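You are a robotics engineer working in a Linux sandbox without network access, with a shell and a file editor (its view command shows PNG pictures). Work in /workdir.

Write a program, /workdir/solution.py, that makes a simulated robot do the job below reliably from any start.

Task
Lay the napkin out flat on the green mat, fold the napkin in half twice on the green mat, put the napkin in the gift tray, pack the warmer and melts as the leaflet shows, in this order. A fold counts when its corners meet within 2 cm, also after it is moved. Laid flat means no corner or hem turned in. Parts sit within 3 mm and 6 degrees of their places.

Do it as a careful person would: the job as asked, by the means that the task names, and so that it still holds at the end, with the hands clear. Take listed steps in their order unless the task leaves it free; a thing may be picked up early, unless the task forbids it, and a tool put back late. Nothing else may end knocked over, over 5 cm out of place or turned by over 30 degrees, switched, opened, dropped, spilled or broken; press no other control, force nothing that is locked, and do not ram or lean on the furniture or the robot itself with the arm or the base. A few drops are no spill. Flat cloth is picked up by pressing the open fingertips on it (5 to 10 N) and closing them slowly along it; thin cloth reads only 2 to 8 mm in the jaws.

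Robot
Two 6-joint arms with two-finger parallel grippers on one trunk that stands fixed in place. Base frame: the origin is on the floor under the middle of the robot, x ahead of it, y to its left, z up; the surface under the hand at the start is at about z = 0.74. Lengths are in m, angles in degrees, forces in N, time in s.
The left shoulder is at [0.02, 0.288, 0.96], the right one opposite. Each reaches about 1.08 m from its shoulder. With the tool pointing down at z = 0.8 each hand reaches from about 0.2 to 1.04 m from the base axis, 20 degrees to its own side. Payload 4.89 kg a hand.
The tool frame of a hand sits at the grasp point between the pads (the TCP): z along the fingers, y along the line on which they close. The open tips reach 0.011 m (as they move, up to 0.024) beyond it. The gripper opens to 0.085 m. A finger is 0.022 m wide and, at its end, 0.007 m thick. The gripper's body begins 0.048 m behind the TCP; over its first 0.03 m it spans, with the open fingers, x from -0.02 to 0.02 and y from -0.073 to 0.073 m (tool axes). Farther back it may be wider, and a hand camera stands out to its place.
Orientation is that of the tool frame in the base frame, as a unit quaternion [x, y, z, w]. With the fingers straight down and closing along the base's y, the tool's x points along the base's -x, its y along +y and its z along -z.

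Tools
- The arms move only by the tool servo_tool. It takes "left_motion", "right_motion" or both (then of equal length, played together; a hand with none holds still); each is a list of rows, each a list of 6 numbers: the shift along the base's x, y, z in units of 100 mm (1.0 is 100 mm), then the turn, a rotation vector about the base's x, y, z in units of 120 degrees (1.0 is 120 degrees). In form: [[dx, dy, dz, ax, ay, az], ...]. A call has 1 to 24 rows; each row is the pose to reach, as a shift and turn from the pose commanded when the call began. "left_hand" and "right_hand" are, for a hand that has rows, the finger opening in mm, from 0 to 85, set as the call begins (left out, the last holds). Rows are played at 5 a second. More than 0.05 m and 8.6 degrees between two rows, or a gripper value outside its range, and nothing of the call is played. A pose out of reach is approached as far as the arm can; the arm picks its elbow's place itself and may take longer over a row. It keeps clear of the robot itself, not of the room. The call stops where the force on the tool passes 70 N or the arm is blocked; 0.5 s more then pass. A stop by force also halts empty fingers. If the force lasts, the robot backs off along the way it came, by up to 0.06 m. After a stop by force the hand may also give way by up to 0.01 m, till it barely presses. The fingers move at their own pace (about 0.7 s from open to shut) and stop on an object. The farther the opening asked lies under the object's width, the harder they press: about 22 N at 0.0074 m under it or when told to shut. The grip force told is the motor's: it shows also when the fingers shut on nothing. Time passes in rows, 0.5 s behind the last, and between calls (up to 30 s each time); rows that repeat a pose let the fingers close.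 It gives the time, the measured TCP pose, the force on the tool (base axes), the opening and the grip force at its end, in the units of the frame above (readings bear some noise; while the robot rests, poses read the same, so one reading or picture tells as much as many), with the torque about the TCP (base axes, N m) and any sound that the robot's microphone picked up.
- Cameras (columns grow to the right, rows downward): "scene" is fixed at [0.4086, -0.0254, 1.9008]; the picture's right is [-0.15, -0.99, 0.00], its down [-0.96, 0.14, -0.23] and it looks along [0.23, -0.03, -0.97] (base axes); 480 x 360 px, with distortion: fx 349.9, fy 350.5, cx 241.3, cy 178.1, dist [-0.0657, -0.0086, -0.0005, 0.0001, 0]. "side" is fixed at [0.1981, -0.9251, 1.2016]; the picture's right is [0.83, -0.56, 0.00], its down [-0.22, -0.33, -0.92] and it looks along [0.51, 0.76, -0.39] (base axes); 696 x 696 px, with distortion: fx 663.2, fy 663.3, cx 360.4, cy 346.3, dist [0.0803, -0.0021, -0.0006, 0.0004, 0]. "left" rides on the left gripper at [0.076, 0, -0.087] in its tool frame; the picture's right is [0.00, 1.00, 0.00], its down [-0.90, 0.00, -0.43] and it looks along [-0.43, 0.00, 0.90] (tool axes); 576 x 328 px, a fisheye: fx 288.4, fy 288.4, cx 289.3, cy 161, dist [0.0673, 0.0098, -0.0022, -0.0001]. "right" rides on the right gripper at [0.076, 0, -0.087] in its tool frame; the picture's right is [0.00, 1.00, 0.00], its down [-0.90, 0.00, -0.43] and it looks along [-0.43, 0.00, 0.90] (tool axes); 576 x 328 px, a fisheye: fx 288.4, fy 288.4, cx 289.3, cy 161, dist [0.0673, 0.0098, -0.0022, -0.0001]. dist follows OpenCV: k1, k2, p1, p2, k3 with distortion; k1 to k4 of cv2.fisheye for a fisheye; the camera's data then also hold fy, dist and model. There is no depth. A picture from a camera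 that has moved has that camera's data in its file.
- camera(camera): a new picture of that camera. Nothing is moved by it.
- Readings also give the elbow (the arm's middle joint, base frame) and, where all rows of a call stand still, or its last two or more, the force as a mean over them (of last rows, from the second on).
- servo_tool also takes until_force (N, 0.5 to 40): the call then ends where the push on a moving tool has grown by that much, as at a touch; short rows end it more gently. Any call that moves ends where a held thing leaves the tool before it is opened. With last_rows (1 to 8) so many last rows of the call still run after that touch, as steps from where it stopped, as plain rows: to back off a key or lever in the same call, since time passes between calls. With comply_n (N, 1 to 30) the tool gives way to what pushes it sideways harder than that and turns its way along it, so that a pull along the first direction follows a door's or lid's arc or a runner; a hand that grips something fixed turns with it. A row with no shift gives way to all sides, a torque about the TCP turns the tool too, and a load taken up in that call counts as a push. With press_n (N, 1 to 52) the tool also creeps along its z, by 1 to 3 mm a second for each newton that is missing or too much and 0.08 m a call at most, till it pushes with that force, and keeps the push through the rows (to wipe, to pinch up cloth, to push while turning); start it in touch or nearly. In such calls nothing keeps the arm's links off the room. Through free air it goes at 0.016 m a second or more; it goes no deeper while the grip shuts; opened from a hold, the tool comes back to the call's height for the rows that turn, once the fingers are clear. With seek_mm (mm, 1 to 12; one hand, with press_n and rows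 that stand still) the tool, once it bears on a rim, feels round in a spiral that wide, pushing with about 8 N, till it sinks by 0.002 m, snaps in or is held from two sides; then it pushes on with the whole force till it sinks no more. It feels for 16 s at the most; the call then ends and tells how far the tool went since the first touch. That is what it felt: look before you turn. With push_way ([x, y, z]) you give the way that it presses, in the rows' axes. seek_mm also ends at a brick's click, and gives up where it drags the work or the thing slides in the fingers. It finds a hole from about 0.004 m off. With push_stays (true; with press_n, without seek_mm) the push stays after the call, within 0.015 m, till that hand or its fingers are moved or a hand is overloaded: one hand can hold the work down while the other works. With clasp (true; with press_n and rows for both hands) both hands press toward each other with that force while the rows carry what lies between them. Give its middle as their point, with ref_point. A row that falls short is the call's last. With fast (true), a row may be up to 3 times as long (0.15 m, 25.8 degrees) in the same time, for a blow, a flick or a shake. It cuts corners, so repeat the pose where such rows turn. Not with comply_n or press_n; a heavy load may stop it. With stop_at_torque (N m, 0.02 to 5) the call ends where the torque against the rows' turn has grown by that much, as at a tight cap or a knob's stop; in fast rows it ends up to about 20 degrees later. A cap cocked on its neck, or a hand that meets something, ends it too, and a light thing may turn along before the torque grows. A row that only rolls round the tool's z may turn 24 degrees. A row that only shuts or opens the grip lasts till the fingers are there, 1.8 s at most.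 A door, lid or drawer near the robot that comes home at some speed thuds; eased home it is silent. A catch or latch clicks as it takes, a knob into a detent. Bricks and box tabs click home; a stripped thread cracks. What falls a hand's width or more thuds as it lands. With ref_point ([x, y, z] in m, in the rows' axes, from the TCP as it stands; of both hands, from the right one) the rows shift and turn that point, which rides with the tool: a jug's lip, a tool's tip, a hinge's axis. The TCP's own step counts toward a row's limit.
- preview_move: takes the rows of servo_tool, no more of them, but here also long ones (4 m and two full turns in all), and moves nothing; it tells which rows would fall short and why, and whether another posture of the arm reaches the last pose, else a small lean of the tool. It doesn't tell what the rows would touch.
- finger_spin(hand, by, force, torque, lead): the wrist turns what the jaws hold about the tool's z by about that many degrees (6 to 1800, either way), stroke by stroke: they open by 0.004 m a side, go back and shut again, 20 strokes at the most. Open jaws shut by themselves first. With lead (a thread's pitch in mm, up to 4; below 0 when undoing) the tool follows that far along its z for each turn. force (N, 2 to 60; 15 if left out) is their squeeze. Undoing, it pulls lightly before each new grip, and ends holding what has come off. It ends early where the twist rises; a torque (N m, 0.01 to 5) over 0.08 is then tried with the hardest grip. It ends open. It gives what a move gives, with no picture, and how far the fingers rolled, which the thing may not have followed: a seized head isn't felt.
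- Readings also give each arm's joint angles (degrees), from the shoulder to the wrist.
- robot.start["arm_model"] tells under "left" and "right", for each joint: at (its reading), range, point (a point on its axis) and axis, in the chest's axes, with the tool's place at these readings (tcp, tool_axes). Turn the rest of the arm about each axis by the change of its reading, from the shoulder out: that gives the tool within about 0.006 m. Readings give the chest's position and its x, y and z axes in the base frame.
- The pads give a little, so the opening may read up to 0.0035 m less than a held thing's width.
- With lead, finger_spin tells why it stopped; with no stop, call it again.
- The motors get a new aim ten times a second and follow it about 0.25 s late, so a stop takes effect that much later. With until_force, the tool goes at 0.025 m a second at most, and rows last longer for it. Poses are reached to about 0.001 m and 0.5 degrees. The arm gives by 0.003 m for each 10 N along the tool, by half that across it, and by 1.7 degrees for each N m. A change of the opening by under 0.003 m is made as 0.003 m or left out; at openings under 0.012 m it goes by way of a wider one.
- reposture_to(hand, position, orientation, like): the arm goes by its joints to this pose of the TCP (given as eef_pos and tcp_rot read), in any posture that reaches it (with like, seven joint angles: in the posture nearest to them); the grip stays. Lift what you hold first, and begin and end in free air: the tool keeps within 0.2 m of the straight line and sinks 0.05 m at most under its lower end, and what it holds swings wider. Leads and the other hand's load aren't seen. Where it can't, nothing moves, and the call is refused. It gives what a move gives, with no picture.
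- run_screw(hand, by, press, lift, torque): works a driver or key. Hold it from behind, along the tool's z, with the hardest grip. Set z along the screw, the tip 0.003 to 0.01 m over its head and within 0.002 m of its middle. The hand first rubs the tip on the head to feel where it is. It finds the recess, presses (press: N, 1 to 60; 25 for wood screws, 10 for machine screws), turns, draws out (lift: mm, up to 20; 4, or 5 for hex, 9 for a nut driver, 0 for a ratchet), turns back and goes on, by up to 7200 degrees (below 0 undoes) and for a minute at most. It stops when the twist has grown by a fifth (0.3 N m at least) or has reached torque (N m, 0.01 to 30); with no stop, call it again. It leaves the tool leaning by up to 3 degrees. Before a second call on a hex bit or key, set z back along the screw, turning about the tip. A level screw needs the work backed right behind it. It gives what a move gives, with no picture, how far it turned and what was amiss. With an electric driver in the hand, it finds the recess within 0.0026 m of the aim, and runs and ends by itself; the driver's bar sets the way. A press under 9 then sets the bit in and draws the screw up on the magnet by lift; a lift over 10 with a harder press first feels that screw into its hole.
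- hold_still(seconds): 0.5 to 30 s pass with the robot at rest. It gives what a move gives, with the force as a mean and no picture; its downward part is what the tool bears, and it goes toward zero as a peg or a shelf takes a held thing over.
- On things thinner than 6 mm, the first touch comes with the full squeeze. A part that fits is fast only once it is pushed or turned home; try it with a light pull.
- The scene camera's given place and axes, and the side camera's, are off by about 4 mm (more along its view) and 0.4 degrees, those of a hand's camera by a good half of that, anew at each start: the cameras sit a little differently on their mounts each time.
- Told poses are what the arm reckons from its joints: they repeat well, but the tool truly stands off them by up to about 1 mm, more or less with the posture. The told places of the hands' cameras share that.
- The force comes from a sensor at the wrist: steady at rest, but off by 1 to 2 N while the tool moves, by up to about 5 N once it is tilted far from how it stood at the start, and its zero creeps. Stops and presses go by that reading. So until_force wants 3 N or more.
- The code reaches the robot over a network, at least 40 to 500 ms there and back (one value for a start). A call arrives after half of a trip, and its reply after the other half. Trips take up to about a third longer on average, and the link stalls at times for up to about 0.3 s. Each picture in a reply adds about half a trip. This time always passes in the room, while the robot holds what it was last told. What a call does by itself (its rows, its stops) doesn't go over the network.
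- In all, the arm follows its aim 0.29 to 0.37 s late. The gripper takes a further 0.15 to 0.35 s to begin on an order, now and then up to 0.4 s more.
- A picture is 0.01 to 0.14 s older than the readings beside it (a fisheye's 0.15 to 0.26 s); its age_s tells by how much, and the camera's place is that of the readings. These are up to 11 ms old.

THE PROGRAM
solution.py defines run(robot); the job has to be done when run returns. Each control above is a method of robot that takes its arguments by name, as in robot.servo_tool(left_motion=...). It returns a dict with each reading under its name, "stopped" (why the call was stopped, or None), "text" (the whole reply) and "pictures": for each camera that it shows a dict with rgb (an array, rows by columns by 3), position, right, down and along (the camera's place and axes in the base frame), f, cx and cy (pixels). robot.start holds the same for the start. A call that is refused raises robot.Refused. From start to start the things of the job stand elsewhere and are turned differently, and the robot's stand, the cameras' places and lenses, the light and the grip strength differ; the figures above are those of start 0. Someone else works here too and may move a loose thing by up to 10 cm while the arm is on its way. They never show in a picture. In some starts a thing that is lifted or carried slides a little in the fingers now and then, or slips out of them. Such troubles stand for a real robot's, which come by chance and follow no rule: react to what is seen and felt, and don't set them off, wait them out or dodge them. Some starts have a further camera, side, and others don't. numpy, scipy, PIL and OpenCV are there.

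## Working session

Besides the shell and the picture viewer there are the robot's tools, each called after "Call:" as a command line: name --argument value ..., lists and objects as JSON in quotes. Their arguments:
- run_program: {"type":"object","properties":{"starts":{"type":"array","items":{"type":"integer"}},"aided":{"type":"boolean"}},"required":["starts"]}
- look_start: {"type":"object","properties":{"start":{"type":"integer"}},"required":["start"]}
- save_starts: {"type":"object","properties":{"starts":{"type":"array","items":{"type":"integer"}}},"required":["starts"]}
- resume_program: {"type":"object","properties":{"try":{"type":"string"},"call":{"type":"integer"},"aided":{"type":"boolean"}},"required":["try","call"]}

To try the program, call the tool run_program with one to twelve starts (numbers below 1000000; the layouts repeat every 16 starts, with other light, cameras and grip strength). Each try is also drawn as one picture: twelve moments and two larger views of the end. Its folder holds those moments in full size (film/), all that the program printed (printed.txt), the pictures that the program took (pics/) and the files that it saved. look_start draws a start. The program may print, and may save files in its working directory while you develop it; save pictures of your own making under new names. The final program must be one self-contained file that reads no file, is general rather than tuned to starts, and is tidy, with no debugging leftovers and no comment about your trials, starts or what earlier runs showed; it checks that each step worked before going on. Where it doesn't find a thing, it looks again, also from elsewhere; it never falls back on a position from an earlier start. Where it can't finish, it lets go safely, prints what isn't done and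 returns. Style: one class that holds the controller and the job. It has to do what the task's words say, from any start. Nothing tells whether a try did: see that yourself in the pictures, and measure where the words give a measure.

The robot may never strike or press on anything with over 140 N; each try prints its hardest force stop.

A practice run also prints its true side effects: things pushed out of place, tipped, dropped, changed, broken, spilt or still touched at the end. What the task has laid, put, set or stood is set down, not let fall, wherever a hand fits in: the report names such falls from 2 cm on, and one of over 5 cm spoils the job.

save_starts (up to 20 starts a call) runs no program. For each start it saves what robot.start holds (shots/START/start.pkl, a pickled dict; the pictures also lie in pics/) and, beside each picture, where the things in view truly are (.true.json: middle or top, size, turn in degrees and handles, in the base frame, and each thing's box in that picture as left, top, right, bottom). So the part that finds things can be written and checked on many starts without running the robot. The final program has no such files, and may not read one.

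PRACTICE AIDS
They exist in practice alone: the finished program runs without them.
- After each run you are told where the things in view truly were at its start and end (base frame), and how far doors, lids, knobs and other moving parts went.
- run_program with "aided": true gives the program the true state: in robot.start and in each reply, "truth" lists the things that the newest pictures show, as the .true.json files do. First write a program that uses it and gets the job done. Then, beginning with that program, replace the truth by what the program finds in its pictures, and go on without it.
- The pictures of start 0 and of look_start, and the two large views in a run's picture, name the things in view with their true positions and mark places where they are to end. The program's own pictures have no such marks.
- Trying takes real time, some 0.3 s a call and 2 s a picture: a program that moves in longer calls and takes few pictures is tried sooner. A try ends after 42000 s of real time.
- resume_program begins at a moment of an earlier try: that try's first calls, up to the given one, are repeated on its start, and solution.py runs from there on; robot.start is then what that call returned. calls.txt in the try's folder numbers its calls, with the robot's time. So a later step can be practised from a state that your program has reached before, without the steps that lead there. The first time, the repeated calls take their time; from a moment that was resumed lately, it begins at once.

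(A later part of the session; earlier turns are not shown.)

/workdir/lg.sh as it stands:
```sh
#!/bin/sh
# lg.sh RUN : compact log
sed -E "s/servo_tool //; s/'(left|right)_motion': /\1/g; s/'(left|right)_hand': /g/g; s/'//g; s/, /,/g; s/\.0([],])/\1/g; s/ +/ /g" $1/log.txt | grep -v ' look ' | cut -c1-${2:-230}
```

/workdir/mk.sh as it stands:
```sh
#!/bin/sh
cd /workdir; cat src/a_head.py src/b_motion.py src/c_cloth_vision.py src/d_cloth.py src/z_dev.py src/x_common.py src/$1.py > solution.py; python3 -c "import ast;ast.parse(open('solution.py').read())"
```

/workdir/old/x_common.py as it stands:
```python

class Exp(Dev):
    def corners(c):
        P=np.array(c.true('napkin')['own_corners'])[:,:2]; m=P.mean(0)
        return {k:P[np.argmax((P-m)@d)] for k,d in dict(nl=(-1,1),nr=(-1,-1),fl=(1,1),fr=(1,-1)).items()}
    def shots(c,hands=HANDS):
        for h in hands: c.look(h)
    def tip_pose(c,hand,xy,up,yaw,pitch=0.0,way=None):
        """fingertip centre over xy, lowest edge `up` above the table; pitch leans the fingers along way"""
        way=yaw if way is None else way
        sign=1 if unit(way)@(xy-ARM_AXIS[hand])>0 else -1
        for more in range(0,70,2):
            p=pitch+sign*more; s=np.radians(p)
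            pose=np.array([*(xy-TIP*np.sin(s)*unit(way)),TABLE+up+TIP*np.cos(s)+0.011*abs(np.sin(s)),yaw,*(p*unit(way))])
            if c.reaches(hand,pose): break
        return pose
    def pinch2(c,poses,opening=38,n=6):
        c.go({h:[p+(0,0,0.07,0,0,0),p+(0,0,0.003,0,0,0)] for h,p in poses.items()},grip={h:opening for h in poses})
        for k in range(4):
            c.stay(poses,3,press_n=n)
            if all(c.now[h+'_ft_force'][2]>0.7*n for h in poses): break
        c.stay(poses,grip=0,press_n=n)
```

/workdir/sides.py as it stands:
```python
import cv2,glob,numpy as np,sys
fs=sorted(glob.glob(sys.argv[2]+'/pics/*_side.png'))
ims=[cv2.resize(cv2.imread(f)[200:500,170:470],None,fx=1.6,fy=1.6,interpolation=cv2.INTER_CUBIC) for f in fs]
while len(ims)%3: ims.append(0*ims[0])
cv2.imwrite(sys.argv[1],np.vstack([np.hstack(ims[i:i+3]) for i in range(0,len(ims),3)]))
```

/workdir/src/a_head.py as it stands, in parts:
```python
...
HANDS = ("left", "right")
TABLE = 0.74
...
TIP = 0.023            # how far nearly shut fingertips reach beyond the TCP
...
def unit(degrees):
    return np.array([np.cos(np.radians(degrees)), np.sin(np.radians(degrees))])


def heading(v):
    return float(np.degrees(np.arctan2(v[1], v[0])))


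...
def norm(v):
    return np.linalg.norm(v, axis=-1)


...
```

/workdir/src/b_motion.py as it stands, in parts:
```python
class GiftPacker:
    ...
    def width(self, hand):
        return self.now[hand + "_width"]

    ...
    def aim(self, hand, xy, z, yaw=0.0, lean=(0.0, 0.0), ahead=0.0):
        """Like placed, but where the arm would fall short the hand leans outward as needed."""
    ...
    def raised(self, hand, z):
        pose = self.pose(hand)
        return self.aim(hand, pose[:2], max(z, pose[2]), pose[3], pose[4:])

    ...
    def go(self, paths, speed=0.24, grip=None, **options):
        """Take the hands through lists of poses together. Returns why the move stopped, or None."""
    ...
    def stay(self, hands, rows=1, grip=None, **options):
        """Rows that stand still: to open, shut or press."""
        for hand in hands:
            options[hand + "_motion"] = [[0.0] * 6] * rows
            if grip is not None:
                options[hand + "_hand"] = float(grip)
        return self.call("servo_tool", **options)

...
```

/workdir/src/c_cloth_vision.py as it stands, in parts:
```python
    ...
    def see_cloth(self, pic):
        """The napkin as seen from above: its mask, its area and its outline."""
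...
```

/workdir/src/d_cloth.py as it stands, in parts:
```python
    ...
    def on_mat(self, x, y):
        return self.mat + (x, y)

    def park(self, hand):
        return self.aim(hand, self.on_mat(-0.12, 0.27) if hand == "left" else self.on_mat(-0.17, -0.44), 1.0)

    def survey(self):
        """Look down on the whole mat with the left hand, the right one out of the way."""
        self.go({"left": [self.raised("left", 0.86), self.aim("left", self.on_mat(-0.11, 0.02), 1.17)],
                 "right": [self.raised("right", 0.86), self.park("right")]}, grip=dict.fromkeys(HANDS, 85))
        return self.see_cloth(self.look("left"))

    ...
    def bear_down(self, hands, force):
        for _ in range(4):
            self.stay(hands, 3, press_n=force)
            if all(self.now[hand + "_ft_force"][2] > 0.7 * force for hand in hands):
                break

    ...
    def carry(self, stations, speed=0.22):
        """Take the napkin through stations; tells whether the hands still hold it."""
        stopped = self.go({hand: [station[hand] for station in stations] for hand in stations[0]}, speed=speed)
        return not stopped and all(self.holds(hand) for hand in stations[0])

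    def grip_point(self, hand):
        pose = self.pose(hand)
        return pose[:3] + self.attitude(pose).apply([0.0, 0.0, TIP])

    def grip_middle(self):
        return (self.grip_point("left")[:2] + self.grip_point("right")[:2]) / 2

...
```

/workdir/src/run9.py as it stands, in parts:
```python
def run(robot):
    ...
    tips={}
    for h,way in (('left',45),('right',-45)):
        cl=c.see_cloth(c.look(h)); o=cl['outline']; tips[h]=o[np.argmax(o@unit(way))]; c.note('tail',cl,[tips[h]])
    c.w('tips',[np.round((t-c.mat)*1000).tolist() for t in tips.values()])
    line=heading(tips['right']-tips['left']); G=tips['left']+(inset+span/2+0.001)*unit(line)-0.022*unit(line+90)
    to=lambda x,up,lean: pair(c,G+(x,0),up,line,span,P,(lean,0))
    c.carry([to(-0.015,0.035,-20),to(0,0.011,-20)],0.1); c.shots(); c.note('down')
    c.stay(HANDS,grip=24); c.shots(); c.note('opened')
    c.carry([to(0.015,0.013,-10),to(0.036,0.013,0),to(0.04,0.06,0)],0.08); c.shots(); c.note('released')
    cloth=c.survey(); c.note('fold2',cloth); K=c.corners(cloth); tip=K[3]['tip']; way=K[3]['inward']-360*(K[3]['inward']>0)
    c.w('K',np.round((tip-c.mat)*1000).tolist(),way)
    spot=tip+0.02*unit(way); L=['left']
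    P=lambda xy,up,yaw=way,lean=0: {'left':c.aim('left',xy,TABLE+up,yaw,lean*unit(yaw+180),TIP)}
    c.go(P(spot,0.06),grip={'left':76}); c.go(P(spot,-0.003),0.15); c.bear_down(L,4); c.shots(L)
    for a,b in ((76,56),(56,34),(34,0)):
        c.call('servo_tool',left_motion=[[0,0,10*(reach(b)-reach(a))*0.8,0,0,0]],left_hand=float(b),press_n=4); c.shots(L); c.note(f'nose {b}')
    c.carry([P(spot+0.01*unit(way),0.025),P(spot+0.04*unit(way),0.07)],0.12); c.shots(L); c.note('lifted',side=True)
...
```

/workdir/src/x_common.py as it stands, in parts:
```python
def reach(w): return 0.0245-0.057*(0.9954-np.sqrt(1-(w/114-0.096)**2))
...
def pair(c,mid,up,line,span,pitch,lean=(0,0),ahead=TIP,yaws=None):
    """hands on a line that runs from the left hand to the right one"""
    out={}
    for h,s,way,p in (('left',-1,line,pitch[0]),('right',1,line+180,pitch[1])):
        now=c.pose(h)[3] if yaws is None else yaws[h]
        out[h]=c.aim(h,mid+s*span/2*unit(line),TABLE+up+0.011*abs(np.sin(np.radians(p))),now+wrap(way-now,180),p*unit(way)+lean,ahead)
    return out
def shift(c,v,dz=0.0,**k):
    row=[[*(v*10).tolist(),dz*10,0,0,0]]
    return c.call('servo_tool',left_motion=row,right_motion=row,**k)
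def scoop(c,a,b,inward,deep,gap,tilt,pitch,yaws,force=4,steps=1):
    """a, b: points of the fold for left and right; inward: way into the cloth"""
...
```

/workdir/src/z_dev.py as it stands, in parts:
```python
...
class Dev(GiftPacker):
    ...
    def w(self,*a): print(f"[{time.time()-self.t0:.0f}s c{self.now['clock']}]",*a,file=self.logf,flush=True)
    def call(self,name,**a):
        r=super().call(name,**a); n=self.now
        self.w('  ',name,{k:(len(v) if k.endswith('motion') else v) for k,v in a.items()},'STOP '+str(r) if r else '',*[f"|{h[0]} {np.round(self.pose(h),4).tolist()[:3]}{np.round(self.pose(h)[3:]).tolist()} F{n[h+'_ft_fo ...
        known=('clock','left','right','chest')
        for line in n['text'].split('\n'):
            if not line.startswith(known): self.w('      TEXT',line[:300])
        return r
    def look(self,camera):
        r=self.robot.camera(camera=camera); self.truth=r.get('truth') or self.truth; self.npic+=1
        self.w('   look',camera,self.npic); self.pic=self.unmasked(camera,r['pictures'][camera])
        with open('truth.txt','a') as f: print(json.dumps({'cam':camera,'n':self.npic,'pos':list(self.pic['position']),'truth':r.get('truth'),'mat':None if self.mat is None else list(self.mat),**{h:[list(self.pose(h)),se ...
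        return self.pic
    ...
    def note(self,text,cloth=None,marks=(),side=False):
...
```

```bash
cd /workdir && cat >> src/x_common.py <<'E'
def scoop2(c,a,b,inward,deep,gap,tilt,pitch,yaws,force=4,mid_w=36,more=5):
    line=heading(b-a); span=norm(b-a); w=(deep+gap)*1000; u=unit(inward); mid=(a+b)/2+(deep-gap)/2*u
    c.go({h:[c.raised(h,0.84),p] for h,p in pair(c,mid,0.05,line,span,pitch,tilt*u,yaws=yaws).items()},grip=dict.fromkeys(HANDS,w))
    c.go(pair(c,mid,0.004+reach(w)-TIP,line,span,pitch,tilt*u),0.15); c.bear_down(HANDS,force); c.shots()
    shift(c,u*(w-mid_w)/2000,left_hand=float(mid_w),right_hand=float(mid_w),press_n=force); c.shots(); c.note('half')
    row=[[*(u*(mid_w/2000-0.004)*10).tolist(),0,more*u[1]/120,-more*u[0]/120,0]]
    c.call('servo_tool',left_motion=row,right_motion=row,left_hand=0.0,right_hand=0.0,press_n=force); c.shots(); c.note('scooped')
E
cat > src/run10.py <<'E'
def run(robot):
    c=Dev(robot)
    c.mat=np.array([0.648,0.148]); Y={'left':-90,'right':90}; P=(0,20); DEEP=0.034
    L=['left']; s=c.on_mat(0.115,0.03)
    c.go({'left':[c.aim('left',s,TABLE+u,-90,(0,0),TIP) for u in (0.05,0.005)]},grip={'left':0}); c.bear_down(L,3)
    c.call('servo_tool',left_motion=[[0.05,0,0,0,0,0],[0.11,0,0,0,0,0]],press_n=3)
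    cloth=c.survey(); c.note('fold1',cloth); K=np.array([k['tip'] for k in c.corners(cloth)])
    u=unit(heading(K[1]-K[0]))
    scoop(c,K[0]+0.031*u,K[1]-0.02*u,heading(u)+90,DEEP+0.004,0.008,3,P,Y,5)
    F,span,line=c.grip_middle(),c.span(),heading(u); inset=(c.grip_point('left')[:2]-K[0])@u
    at=lambda x,up,lean=0: pair(c,F+(x,0),up,line,span,P,(lean,0))
    c.carry([at(0.01,0.025),at(0.04,0.06)],0.12); c.shots(); c.note('lifted')
    if min(c.width(h) for h in HANDS)<0.0005: return
    c.carry([at(0.09,0.1),at(0.15,0.11),at(0.22,0.075,-15)],0.14)
    tips={}
    for h,way in (('left',45),('right',-45)):
        cl=c.see_cloth(c.look(h)); o=cl['outline']; tips[h]=o[np.argmax(o@unit(way))]; c.note('tail',cl,[tips[h]])
    c.w('tips',[np.round((t-c.mat)*1000).tolist() for t in tips.values()])
    line=heading(tips['right']-tips['left']); G=tips['left']+(inset+span/2+0.005)*unit(line)-0.026*unit(line+90)
    to=lambda x,up,lean: pair(c,G+(x,0),up,line,span,P,(lean,0))
    c.carry([to(-0.015,0.035,-20),to(0,0.011,-20)],0.1); c.note('down')
    c.stay(HANDS,grip=24); c.shots(); c.note('opened')
    c.carry([to(0.015,0.012,-10),to(0.04,0.011,0),to(0.045,0.06,0)],0.08); c.shots(); c.note('released')
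    cloth=c.survey(); c.note('fold2',cloth); K=np.array([k['tip'] for k in c.corners(cloth)])
    c.w('K',np.round((K-c.mat)*1000).tolist())
    u=unit(heading(K[2]-K[3])); P=(0,14)
    scoop2(c,K[3]+0.019*u,K[2]-0.024*u,heading(u)-90,0.056,0.008,3.2,P,Y,5)
    start,span,line=c.grip_middle(),c.span(),heading(u); bay=c.on_mat(-0.113,-0.355)
    at=lambda o,al,up,ln=-90,lean=0: pair(c,o+(al,0),up,ln,span,P,(lean,0))
    c.carry([at(start,-0.01,0.025,line),at(start,-0.03,0.06,line)],0.12); c.shots(); c.note('lifted')
    c.carry([at(start,-0.07,0.14),at(start,-0.08,0.19),at(bay,-0.135,0.19)],0.16); c.note('hang',side=True)
    c.carry([at(bay,-0.135,0.145),at(bay,-0.06,0.115),at(bay,0.0,0.065,lean=-15),at(bay,0.028,0.032,lean=-25)],0.12); c.note('in',side=True)
    c.stay(HANDS,grip=30); c.note('opened',side=True)
    c.carry([at(bay,0.05,0.05,lean=-20),at(bay,0.08,0.09)],0.1); c.shots()
    c.go({'left':c.park('left'),'right':c.aim('right',c.on_mat(-0.16,-0.355),0.98)},grip={'right':85}); c.look('right'); c.note('end',side=True)
E
./mk.sh run10; cat > lefts.py <<'E'
import cv2,glob,numpy as np,sys
fs=sorted(glob.glob(sys.argv[2]+f'/pics/*_{sys.argv[3]}.png'))[int(sys.argv[4]):]
ims=[]
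for f in fs:
    im=cv2.resize(cv2.imread(f)[68:,158:418],(340,340),interpolation=cv2.INTER_CUBIC); cv2.putText(im,f.split('/')[-1][:-4],(2,14),0,0.5,(0,255,255),1); ims.append(im)
while len(ims)%6: ims.append(0*ims[0])
cv2.imwrite(sys.argv[1],np.vstack([np.hstack(ims[i:i+6]) for i in range(0,len(ims),6)]))
E
```

```text
(no output)
```

Call:
resume_program --try "011_start8" --call 55 --aided true

```text
start 8: the program ran to its end; ended at 187 s after 55 calls; force stops 0; side effects: none; picture: runs/021_start8/film.png
truly, at the start (base frame, m): napkin middle [0.666, 0.094, 0.764], its own corners [[0.575, 0.089, 0.742], [0.624, -0.003, 0.741], [0.619, 0.026, 0.744], [0.714, 0.221, 0.754]], 21% lying open; green mat top [0.648, 0.148, 0.74], turned -90.0 degrees; gift tray top [0.535, -0.207, 0.758], turned -90.0 degrees; beeswax tealight middle [0.488, -0.377, 0.764], turned -90.0 degrees; melt warmer middle [0.691, -0.377, 0.781], turned -73.0 degrees; warmer dish middle [0.72, -0.478, 0.762], turned 21.0 degrees; pink wax melt middle [0.574, -0.464, 0.762], turned 95.0 degrees; green wax melt middle [0.602, -0.396, 0.762], turned -163.0 degrees; orange wax melt middle [0.509, -0.512, 0.762], turned -90.0 degrees; purple wax melt middle [0.521, -0.449, 0.762], turned 180.0 degrees; red wax melt middle [0.423, -0.405, 0.762], turned 90.0 degrees; gift tray middle [0.582, -0.207, 0.765], turned -90.0 degrees; gift board middle [0.586, -0.322, 0.746], turned -90.0 degrees; gift leaflet middle [0.929, -0.262, 0.873], turned -107.0 degrees
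truly, at the end (base frame, m): napkin middle [0.515, -0.199, 0.766], its own corners [[0.568, -0.133, 0.785], [0.57, -0.131, 0.759], [0.572, -0.126, 0.759], [0.594, -0.126, 0.771]], 25% lying open; green mat top [0.648, 0.148, 0.74], turned -90.0 degrees; gift tray top [0.535, -0.207, 0.758], turned -90.0 degrees; beeswax tealight middle [0.488, -0.377, 0.764], turned -90.0 degrees; melt warmer middle [0.691, -0.377, 0.781], turned -73.0 degrees; warmer dish middle [0.72, -0.478, 0.762], turned 21.0 degrees; pink wax melt middle [0.574, -0.464, 0.762], turned 95.0 degrees; green wax melt middle [0.602, -0.396, 0.762], turned -163.0 degrees; orange wax melt middle [0.509, -0.512, 0.762], turned -90.0 degrees; purple wax melt middle [0.521, -0.449, 0.762], turned 180.0 degrees; red wax melt middle [0.423, -0.405, 0.762], turned 90.0 degrees; gift tray middle [0.582, -0.207, 0.765], turned -90.0 degrees; gift board middle [0.586, -0.322, 0.746], turned -90.0 degrees
```

```bash
cd /workdir && ./lg.sh runs/021_start8 200 | grep -E ' N[0-9]|K |tips|g0,|g36|STOP|TEXT'; python3 lefts.py v/a.png runs/021_start8 left 0; python3 sides.py v/b.png runs/021_start8
```

```text
[53s c122.9] N1 fold1 area 0.0576 TRUE open 0.51 top 0.752 [[-179,55,4],[154,51,1],[153,58,1],[-179,60,5]]
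[148s c135.1] {left1,right1,g0,g0,press_n: 5} |l [0.5043,0.1722,0.7652][-92,3,-0] F[-0.9,-0.3,11] w0.0027 g24.0 |r [0.4996,0.0535,0.7668][88,4,20] F[0.7,0.4,6.6] w0.0019 g18.5
[160s c135.1] N2 scooped TRUE open 0.44 top 0.77 [[-143,41,12],[145,53,1],[140,63,1],[-142,44,18]]
[198s c137.9] N3 lifted TRUE open 0.38 top 0.825 [[-104,42,66],[145,53,1],[140,63,1],[-103,45,73]]
[249s c141.3] N4 tail area 0.0123 TRUE open 0.23 top 0.842 [[80,41,85],[145,53,1],[140,63,1],[83,44,90]]
[256s c141.3] N5 tail area 0.0143 TRUE open 0.23 top 0.842 [[80,41,85],[145,53,1],[140,63,1],[83,44,91]]
[256s c141.3] tips [[136,65],[142,-100]]
[289s c144.1] N6 down TRUE open 0.23 top 0.842 [[80,41,85],[145,53,1],[140,63,1],[83,44,91]]
[320s c145.8] N7 opened TRUE open 0.23 top 0.784 [[107,48,28],[146,59,1],[140,67,1],[112,48,37]]
[352s c148.8] N8 released TRUE open 0.26 top 0.777 [[135,59,19],[145,62,1],[138,70,1],[166,68,14]]
[363s c153.3] N9 fold2 area 0.0300 TRUE open 0.26 top 0.777 [[135,59,19],[145,62,1],[138,70,1],[166,68,14]]
[363s c153.3] K [[4,32],[50,-130],[205,-82],[169,65]]
[431s c163] {left1,right1,g36,g36,press_n: 5} |l [0.7868,0.1846,0.7639][-77,-3,-1] F[0.7,-0.4,13.7] w0.0365 g2.0 |r [0.8144,0.0764,0.7656][104,-6,13] F[1.7,-0.7,12.1] w0.035 g2.0
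[445s c163] N10 half TRUE open 0.23 top 0.776 [[124,58,19],[141,65,2],[139,69,3],[149,65,13]]
[482s c165.7] {left1,right1,g0,g0,press_n: 5} |l [0.7726,0.1817,0.7662][-77,-8,-2] F[-1.4,0,11.2] w0.0042 g12.6 |r [0.8008,0.0732,0.7669][103,-11,12] F[0.8,1.2,9.7] w0.003 g12.4
[497s c165.7] N11 scooped TRUE open 0.2 top 0.778 [[117,53,21],[123,54,0],[124,61,0],[124,60,13]]
[539s c168.1] N12 lifted TRUE open 0.18 top 0.829 [[85,53,71],[96,56,51],[99,60,51],[93,60,65]]
[636s c173.8] N13 hang TRUE open 0.09 top 0.966 [[-250,-282,208],[-239,-281,187],[-235,-277,187],[-241,-277,202]]
[707s c177.5] N14 in TRUE open 0.21 top 0.805 [[-79,-281,49],[-83,-279,27],[-84,-272,26],[-74,-276,38]]
[736s c179.6] N15 opened TRUE open 0.24 top 0.796 [[-89,-282,44],[-78,-279,19],[-76,-274,20],[-61,-276,34]]
[767s c186.4] N16 end TRUE open 0.25 top 0.786 [[-80,-281,45],[-78,-279,19],[-76,-274,19],[-54,-274,31]]
```

View /workdir/v/a.png

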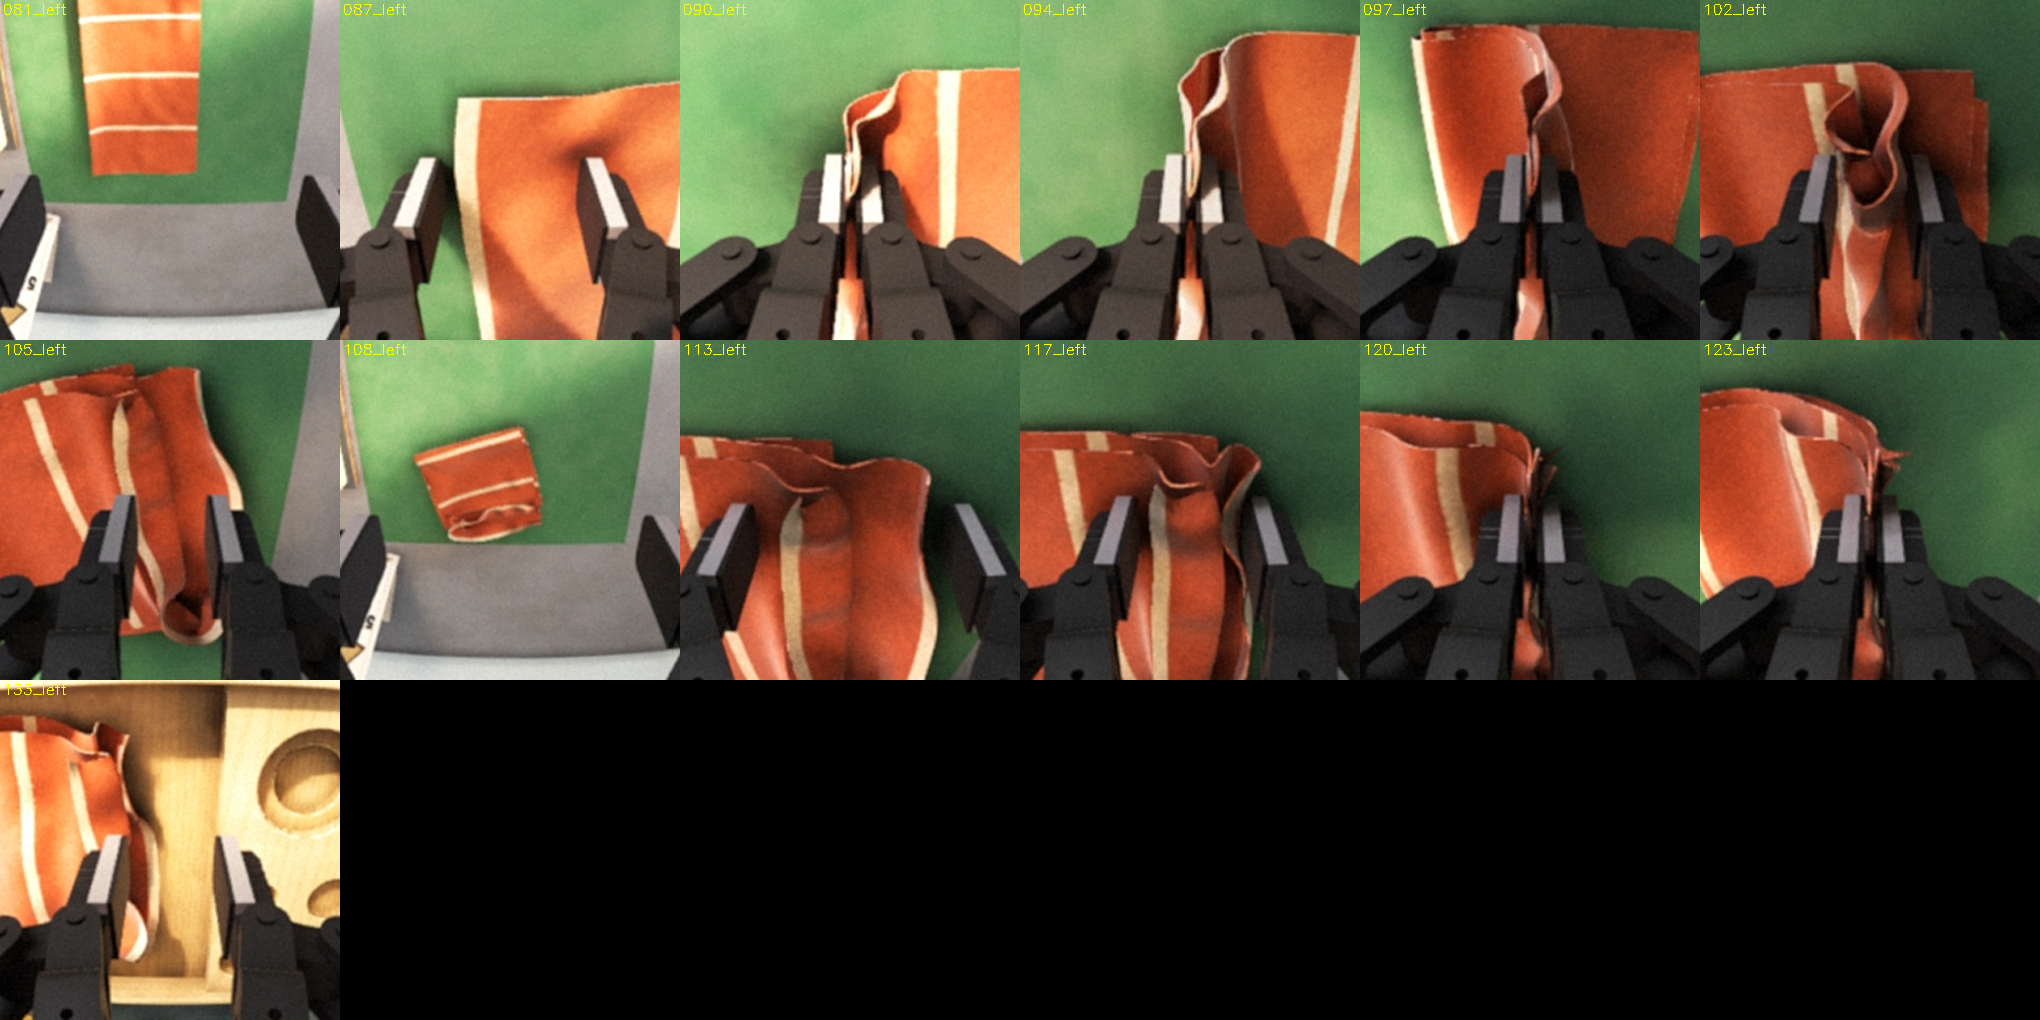

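View /workdir/v/b.png

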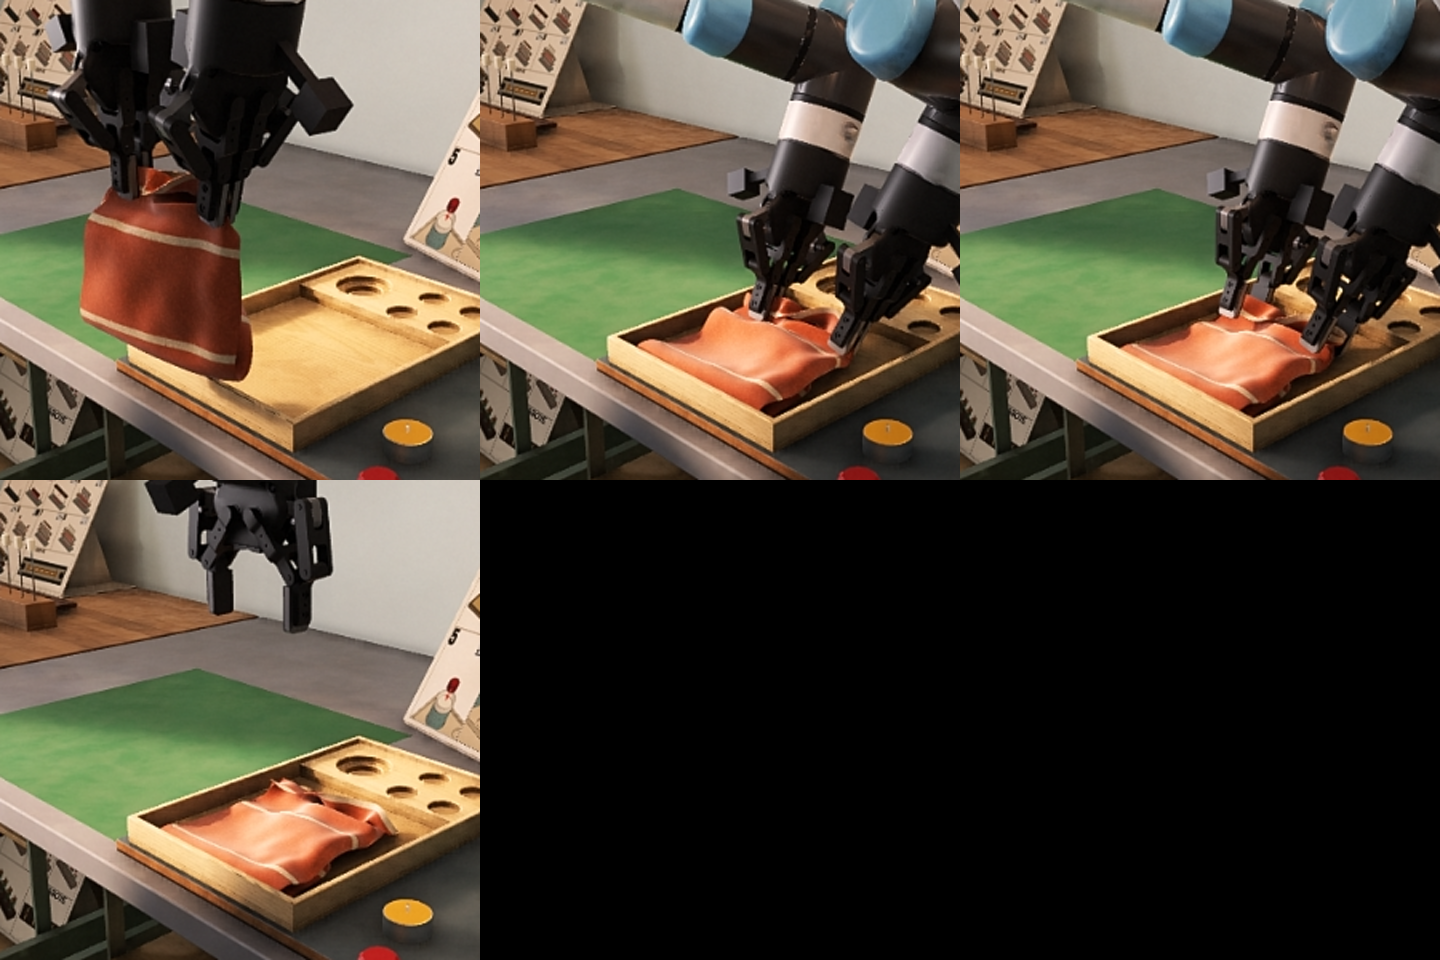

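```bash
cd /workdir
cat > src/run11.py <<'E'
def scoop1(c,h,edge,inward,deep,gap,tilt,yaw,pitch=0.0,force=5):
    w=(deep+gap)*1000; u=unit(inward); mid=edge+(deep-gap)/2*u
    P=lambda up: c.aim(h,mid,TABLE+up+0.011*abs(np.sin(np.radians(pitch))),yaw,tilt*u+pitch*unit(yaw),TIP)
    c.go({h:[c.raised(h,0.84),P(0.05)]},grip={h:w}); c.go({h:P(0.004)},0.15); c.bear_down([h],force)
    c.call('servo_tool',**{h+'_motion':[[*(u*(w/2000-0.002)*10).tolist(),0,0,0,0]],h+'_hand':0.0},press_n=force); c.note('scooped')
def run(robot):
    c=Dev(robot)
    c.mat=np.array([0.648,0.148]); LAM=57
    cloth=c.see_cloth(c.look('left')); c.note('fold1',cloth); K=np.array([k['tip'] for k in c.corners(cloth)])
    u=unit(heading(K[1]-K[0])); line=heading(u); v=unit(line+90)
    Lp=lambda across,along,up,lean=LAM,o=K[0]: c.aim('left',o+across*u+along*v,TABLE+up,line,lean*v,TIP)
    Rp=lambda across,along,up,lean=0,o=K[1]: c.aim('right',o-across*u+along*v,TABLE+up,line+180,lean*v-10*u,TIP)
    c.go({'left':[Lp(-0.05,-0.03,0.2,30),Lp(0.0,-0.03,0.06)]},grip={'left':28})
    scoop1(c,'right',K[1]-0.018*u,line+90,0.03,0.008,3,line+180,10)
    c.go({'right':[Rp(0.022,0.03,0.03),Rp(0.035,0.035,0.07)],'left':[Lp(0.04,-0.03,0.04),Lp(0.075,-0.02,0.021)]},0.15); c.shots(); c.note('lifted',side=True)
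    c.go({'left':[Lp(0.075,0.045,0.02)]},0.08); c.look('left'); c.note('in',side=True)
    c.go({'left':[Lp(0.045,0.038,0.02)]},0.06); c.look('left'); c.note('half')
    c.go({'left':[Lp(0.02,0.031,0.02)]},0.06); c.look('left'); c.note('traced',side=True)
    c.stay(['left'],grip=0); c.look('left'); c.note('shut')
    if c.width('left')<0.0003: return
    both=lambda along,up,l,r: {'left':Lp(0.02,along,up,l),'right':Rp(0.02,along,up,r)}
    c.carry([both(0.05,0.07,45,0),both(0.11,0.11,20,0),both(0.18,0.115,0,0),both(0.25,0.08,-20,-15)],0.14)
    tips={}
    for h,way in (('left',45),('right',-45)):
        cl=c.see_cloth(c.look(h)); o=cl['outline']; tips[h]=o[np.argmax(o@unit(way))]; c.note('tail',cl,[tips[h]])
    c.w('tips',[np.round((t-c.mat)*1000).tolist() for t in tips.values()])
    to=lambda x,up,l,r: {'left':Lp(0.024,x-0.022,up,l,tips['left']),'right':Rp(0.019,x-0.022,up,r,tips['right'])}
    c.carry([to(-0.015,0.035,-30,-20),to(0,0.012,-35,-25)],0.1); c.shots(); c.note('down')
    c.stay(HANDS,grip=22); c.shots(); c.note('opened')
    c.carry([to(0.02,0.022,-35,-20),to(0.04,0.03,-25,-10),to(0.045,0.07,0,0)],0.08); c.shots(); c.note('released',side=True)
    cloth=c.survey(); c.note('fold2',cloth)
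E
./mk.sh run11
```

```text
(no output)
```

Call:
resume_program --try "011_start8" --call 55 --aided true

```text
start 8: the program ran to its end; ended at 135 s after 20 calls; force stops 0; side effects: gift napkin is still touched; picture: runs/022_start8/film.png
truly, at the start (base frame, m): napkin middle [0.666, 0.094, 0.764], its own corners [[0.575, 0.089, 0.742], [0.624, -0.003, 0.741], [0.619, 0.026, 0.744], [0.714, 0.221, 0.754]], 21% lying open; green mat top [0.648, 0.148, 0.74], turned -90.0 degrees; gift tray top [0.535, -0.207, 0.758], turned -90.0 degrees; beeswax tealight middle [0.488, -0.377, 0.764], turned -90.0 degrees; melt warmer middle [0.691, -0.377, 0.781], turned -73.0 degrees; warmer dish middle [0.72, -0.478, 0.762], turned 21.0 degrees; pink wax melt middle [0.574, -0.464, 0.762], turned 95.0 degrees; green wax melt middle [0.602, -0.396, 0.762], turned -163.0 degrees; orange wax melt middle [0.509, -0.512, 0.762], turned -90.0 degrees; purple wax melt middle [0.521, -0.449, 0.762], turned 180.0 degrees; red wax melt middle [0.423, -0.405, 0.762], turned 90.0 degrees; gift tray middle [0.582, -0.207, 0.765], turned -90.0 degrees; gift board middle [0.586, -0.322, 0.746], turned -90.0 degrees; gift leaflet middle [0.929, -0.262, 0.873], turned -107.0 degrees
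truly, at the end (base frame, m): napkin middle [0.626, 0.121, 0.743], its own corners [[0.456, 0.184, 0.743], [0.791, 0.201, 0.741], [0.789, 0.208, 0.741], [0.455, 0.189, 0.744]], 49% lying open; green mat top [0.648, 0.148, 0.74], turned -90.0 degrees; gift tray top [0.535, -0.207, 0.758], turned -90.0 degrees; beeswax tealight middle [0.488, -0.377, 0.764], turned -90.0 degrees; melt warmer middle [0.691, -0.377, 0.781], turned -73.0 degrees; warmer dish middle [0.72, -0.478, 0.762], turned 21.0 degrees; pink wax melt middle [0.574, -0.464, 0.762], turned 95.0 degrees; green wax melt middle [0.602, -0.396, 0.762], turned -163.0 degrees; orange wax melt middle [0.509, -0.512, 0.762], turned -90.0 degrees; purple wax melt middle [0.521, -0.449, 0.762], turned 180.0 degrees; red wax melt middle [0.423, -0.405, 0.762], turned 90.0 degrees; gift tray middle [0.582, -0.207, 0.765], turned -90.0 degrees; gift board middle [0.586, -0.322, 0.746], turned -90.0 degrees
```

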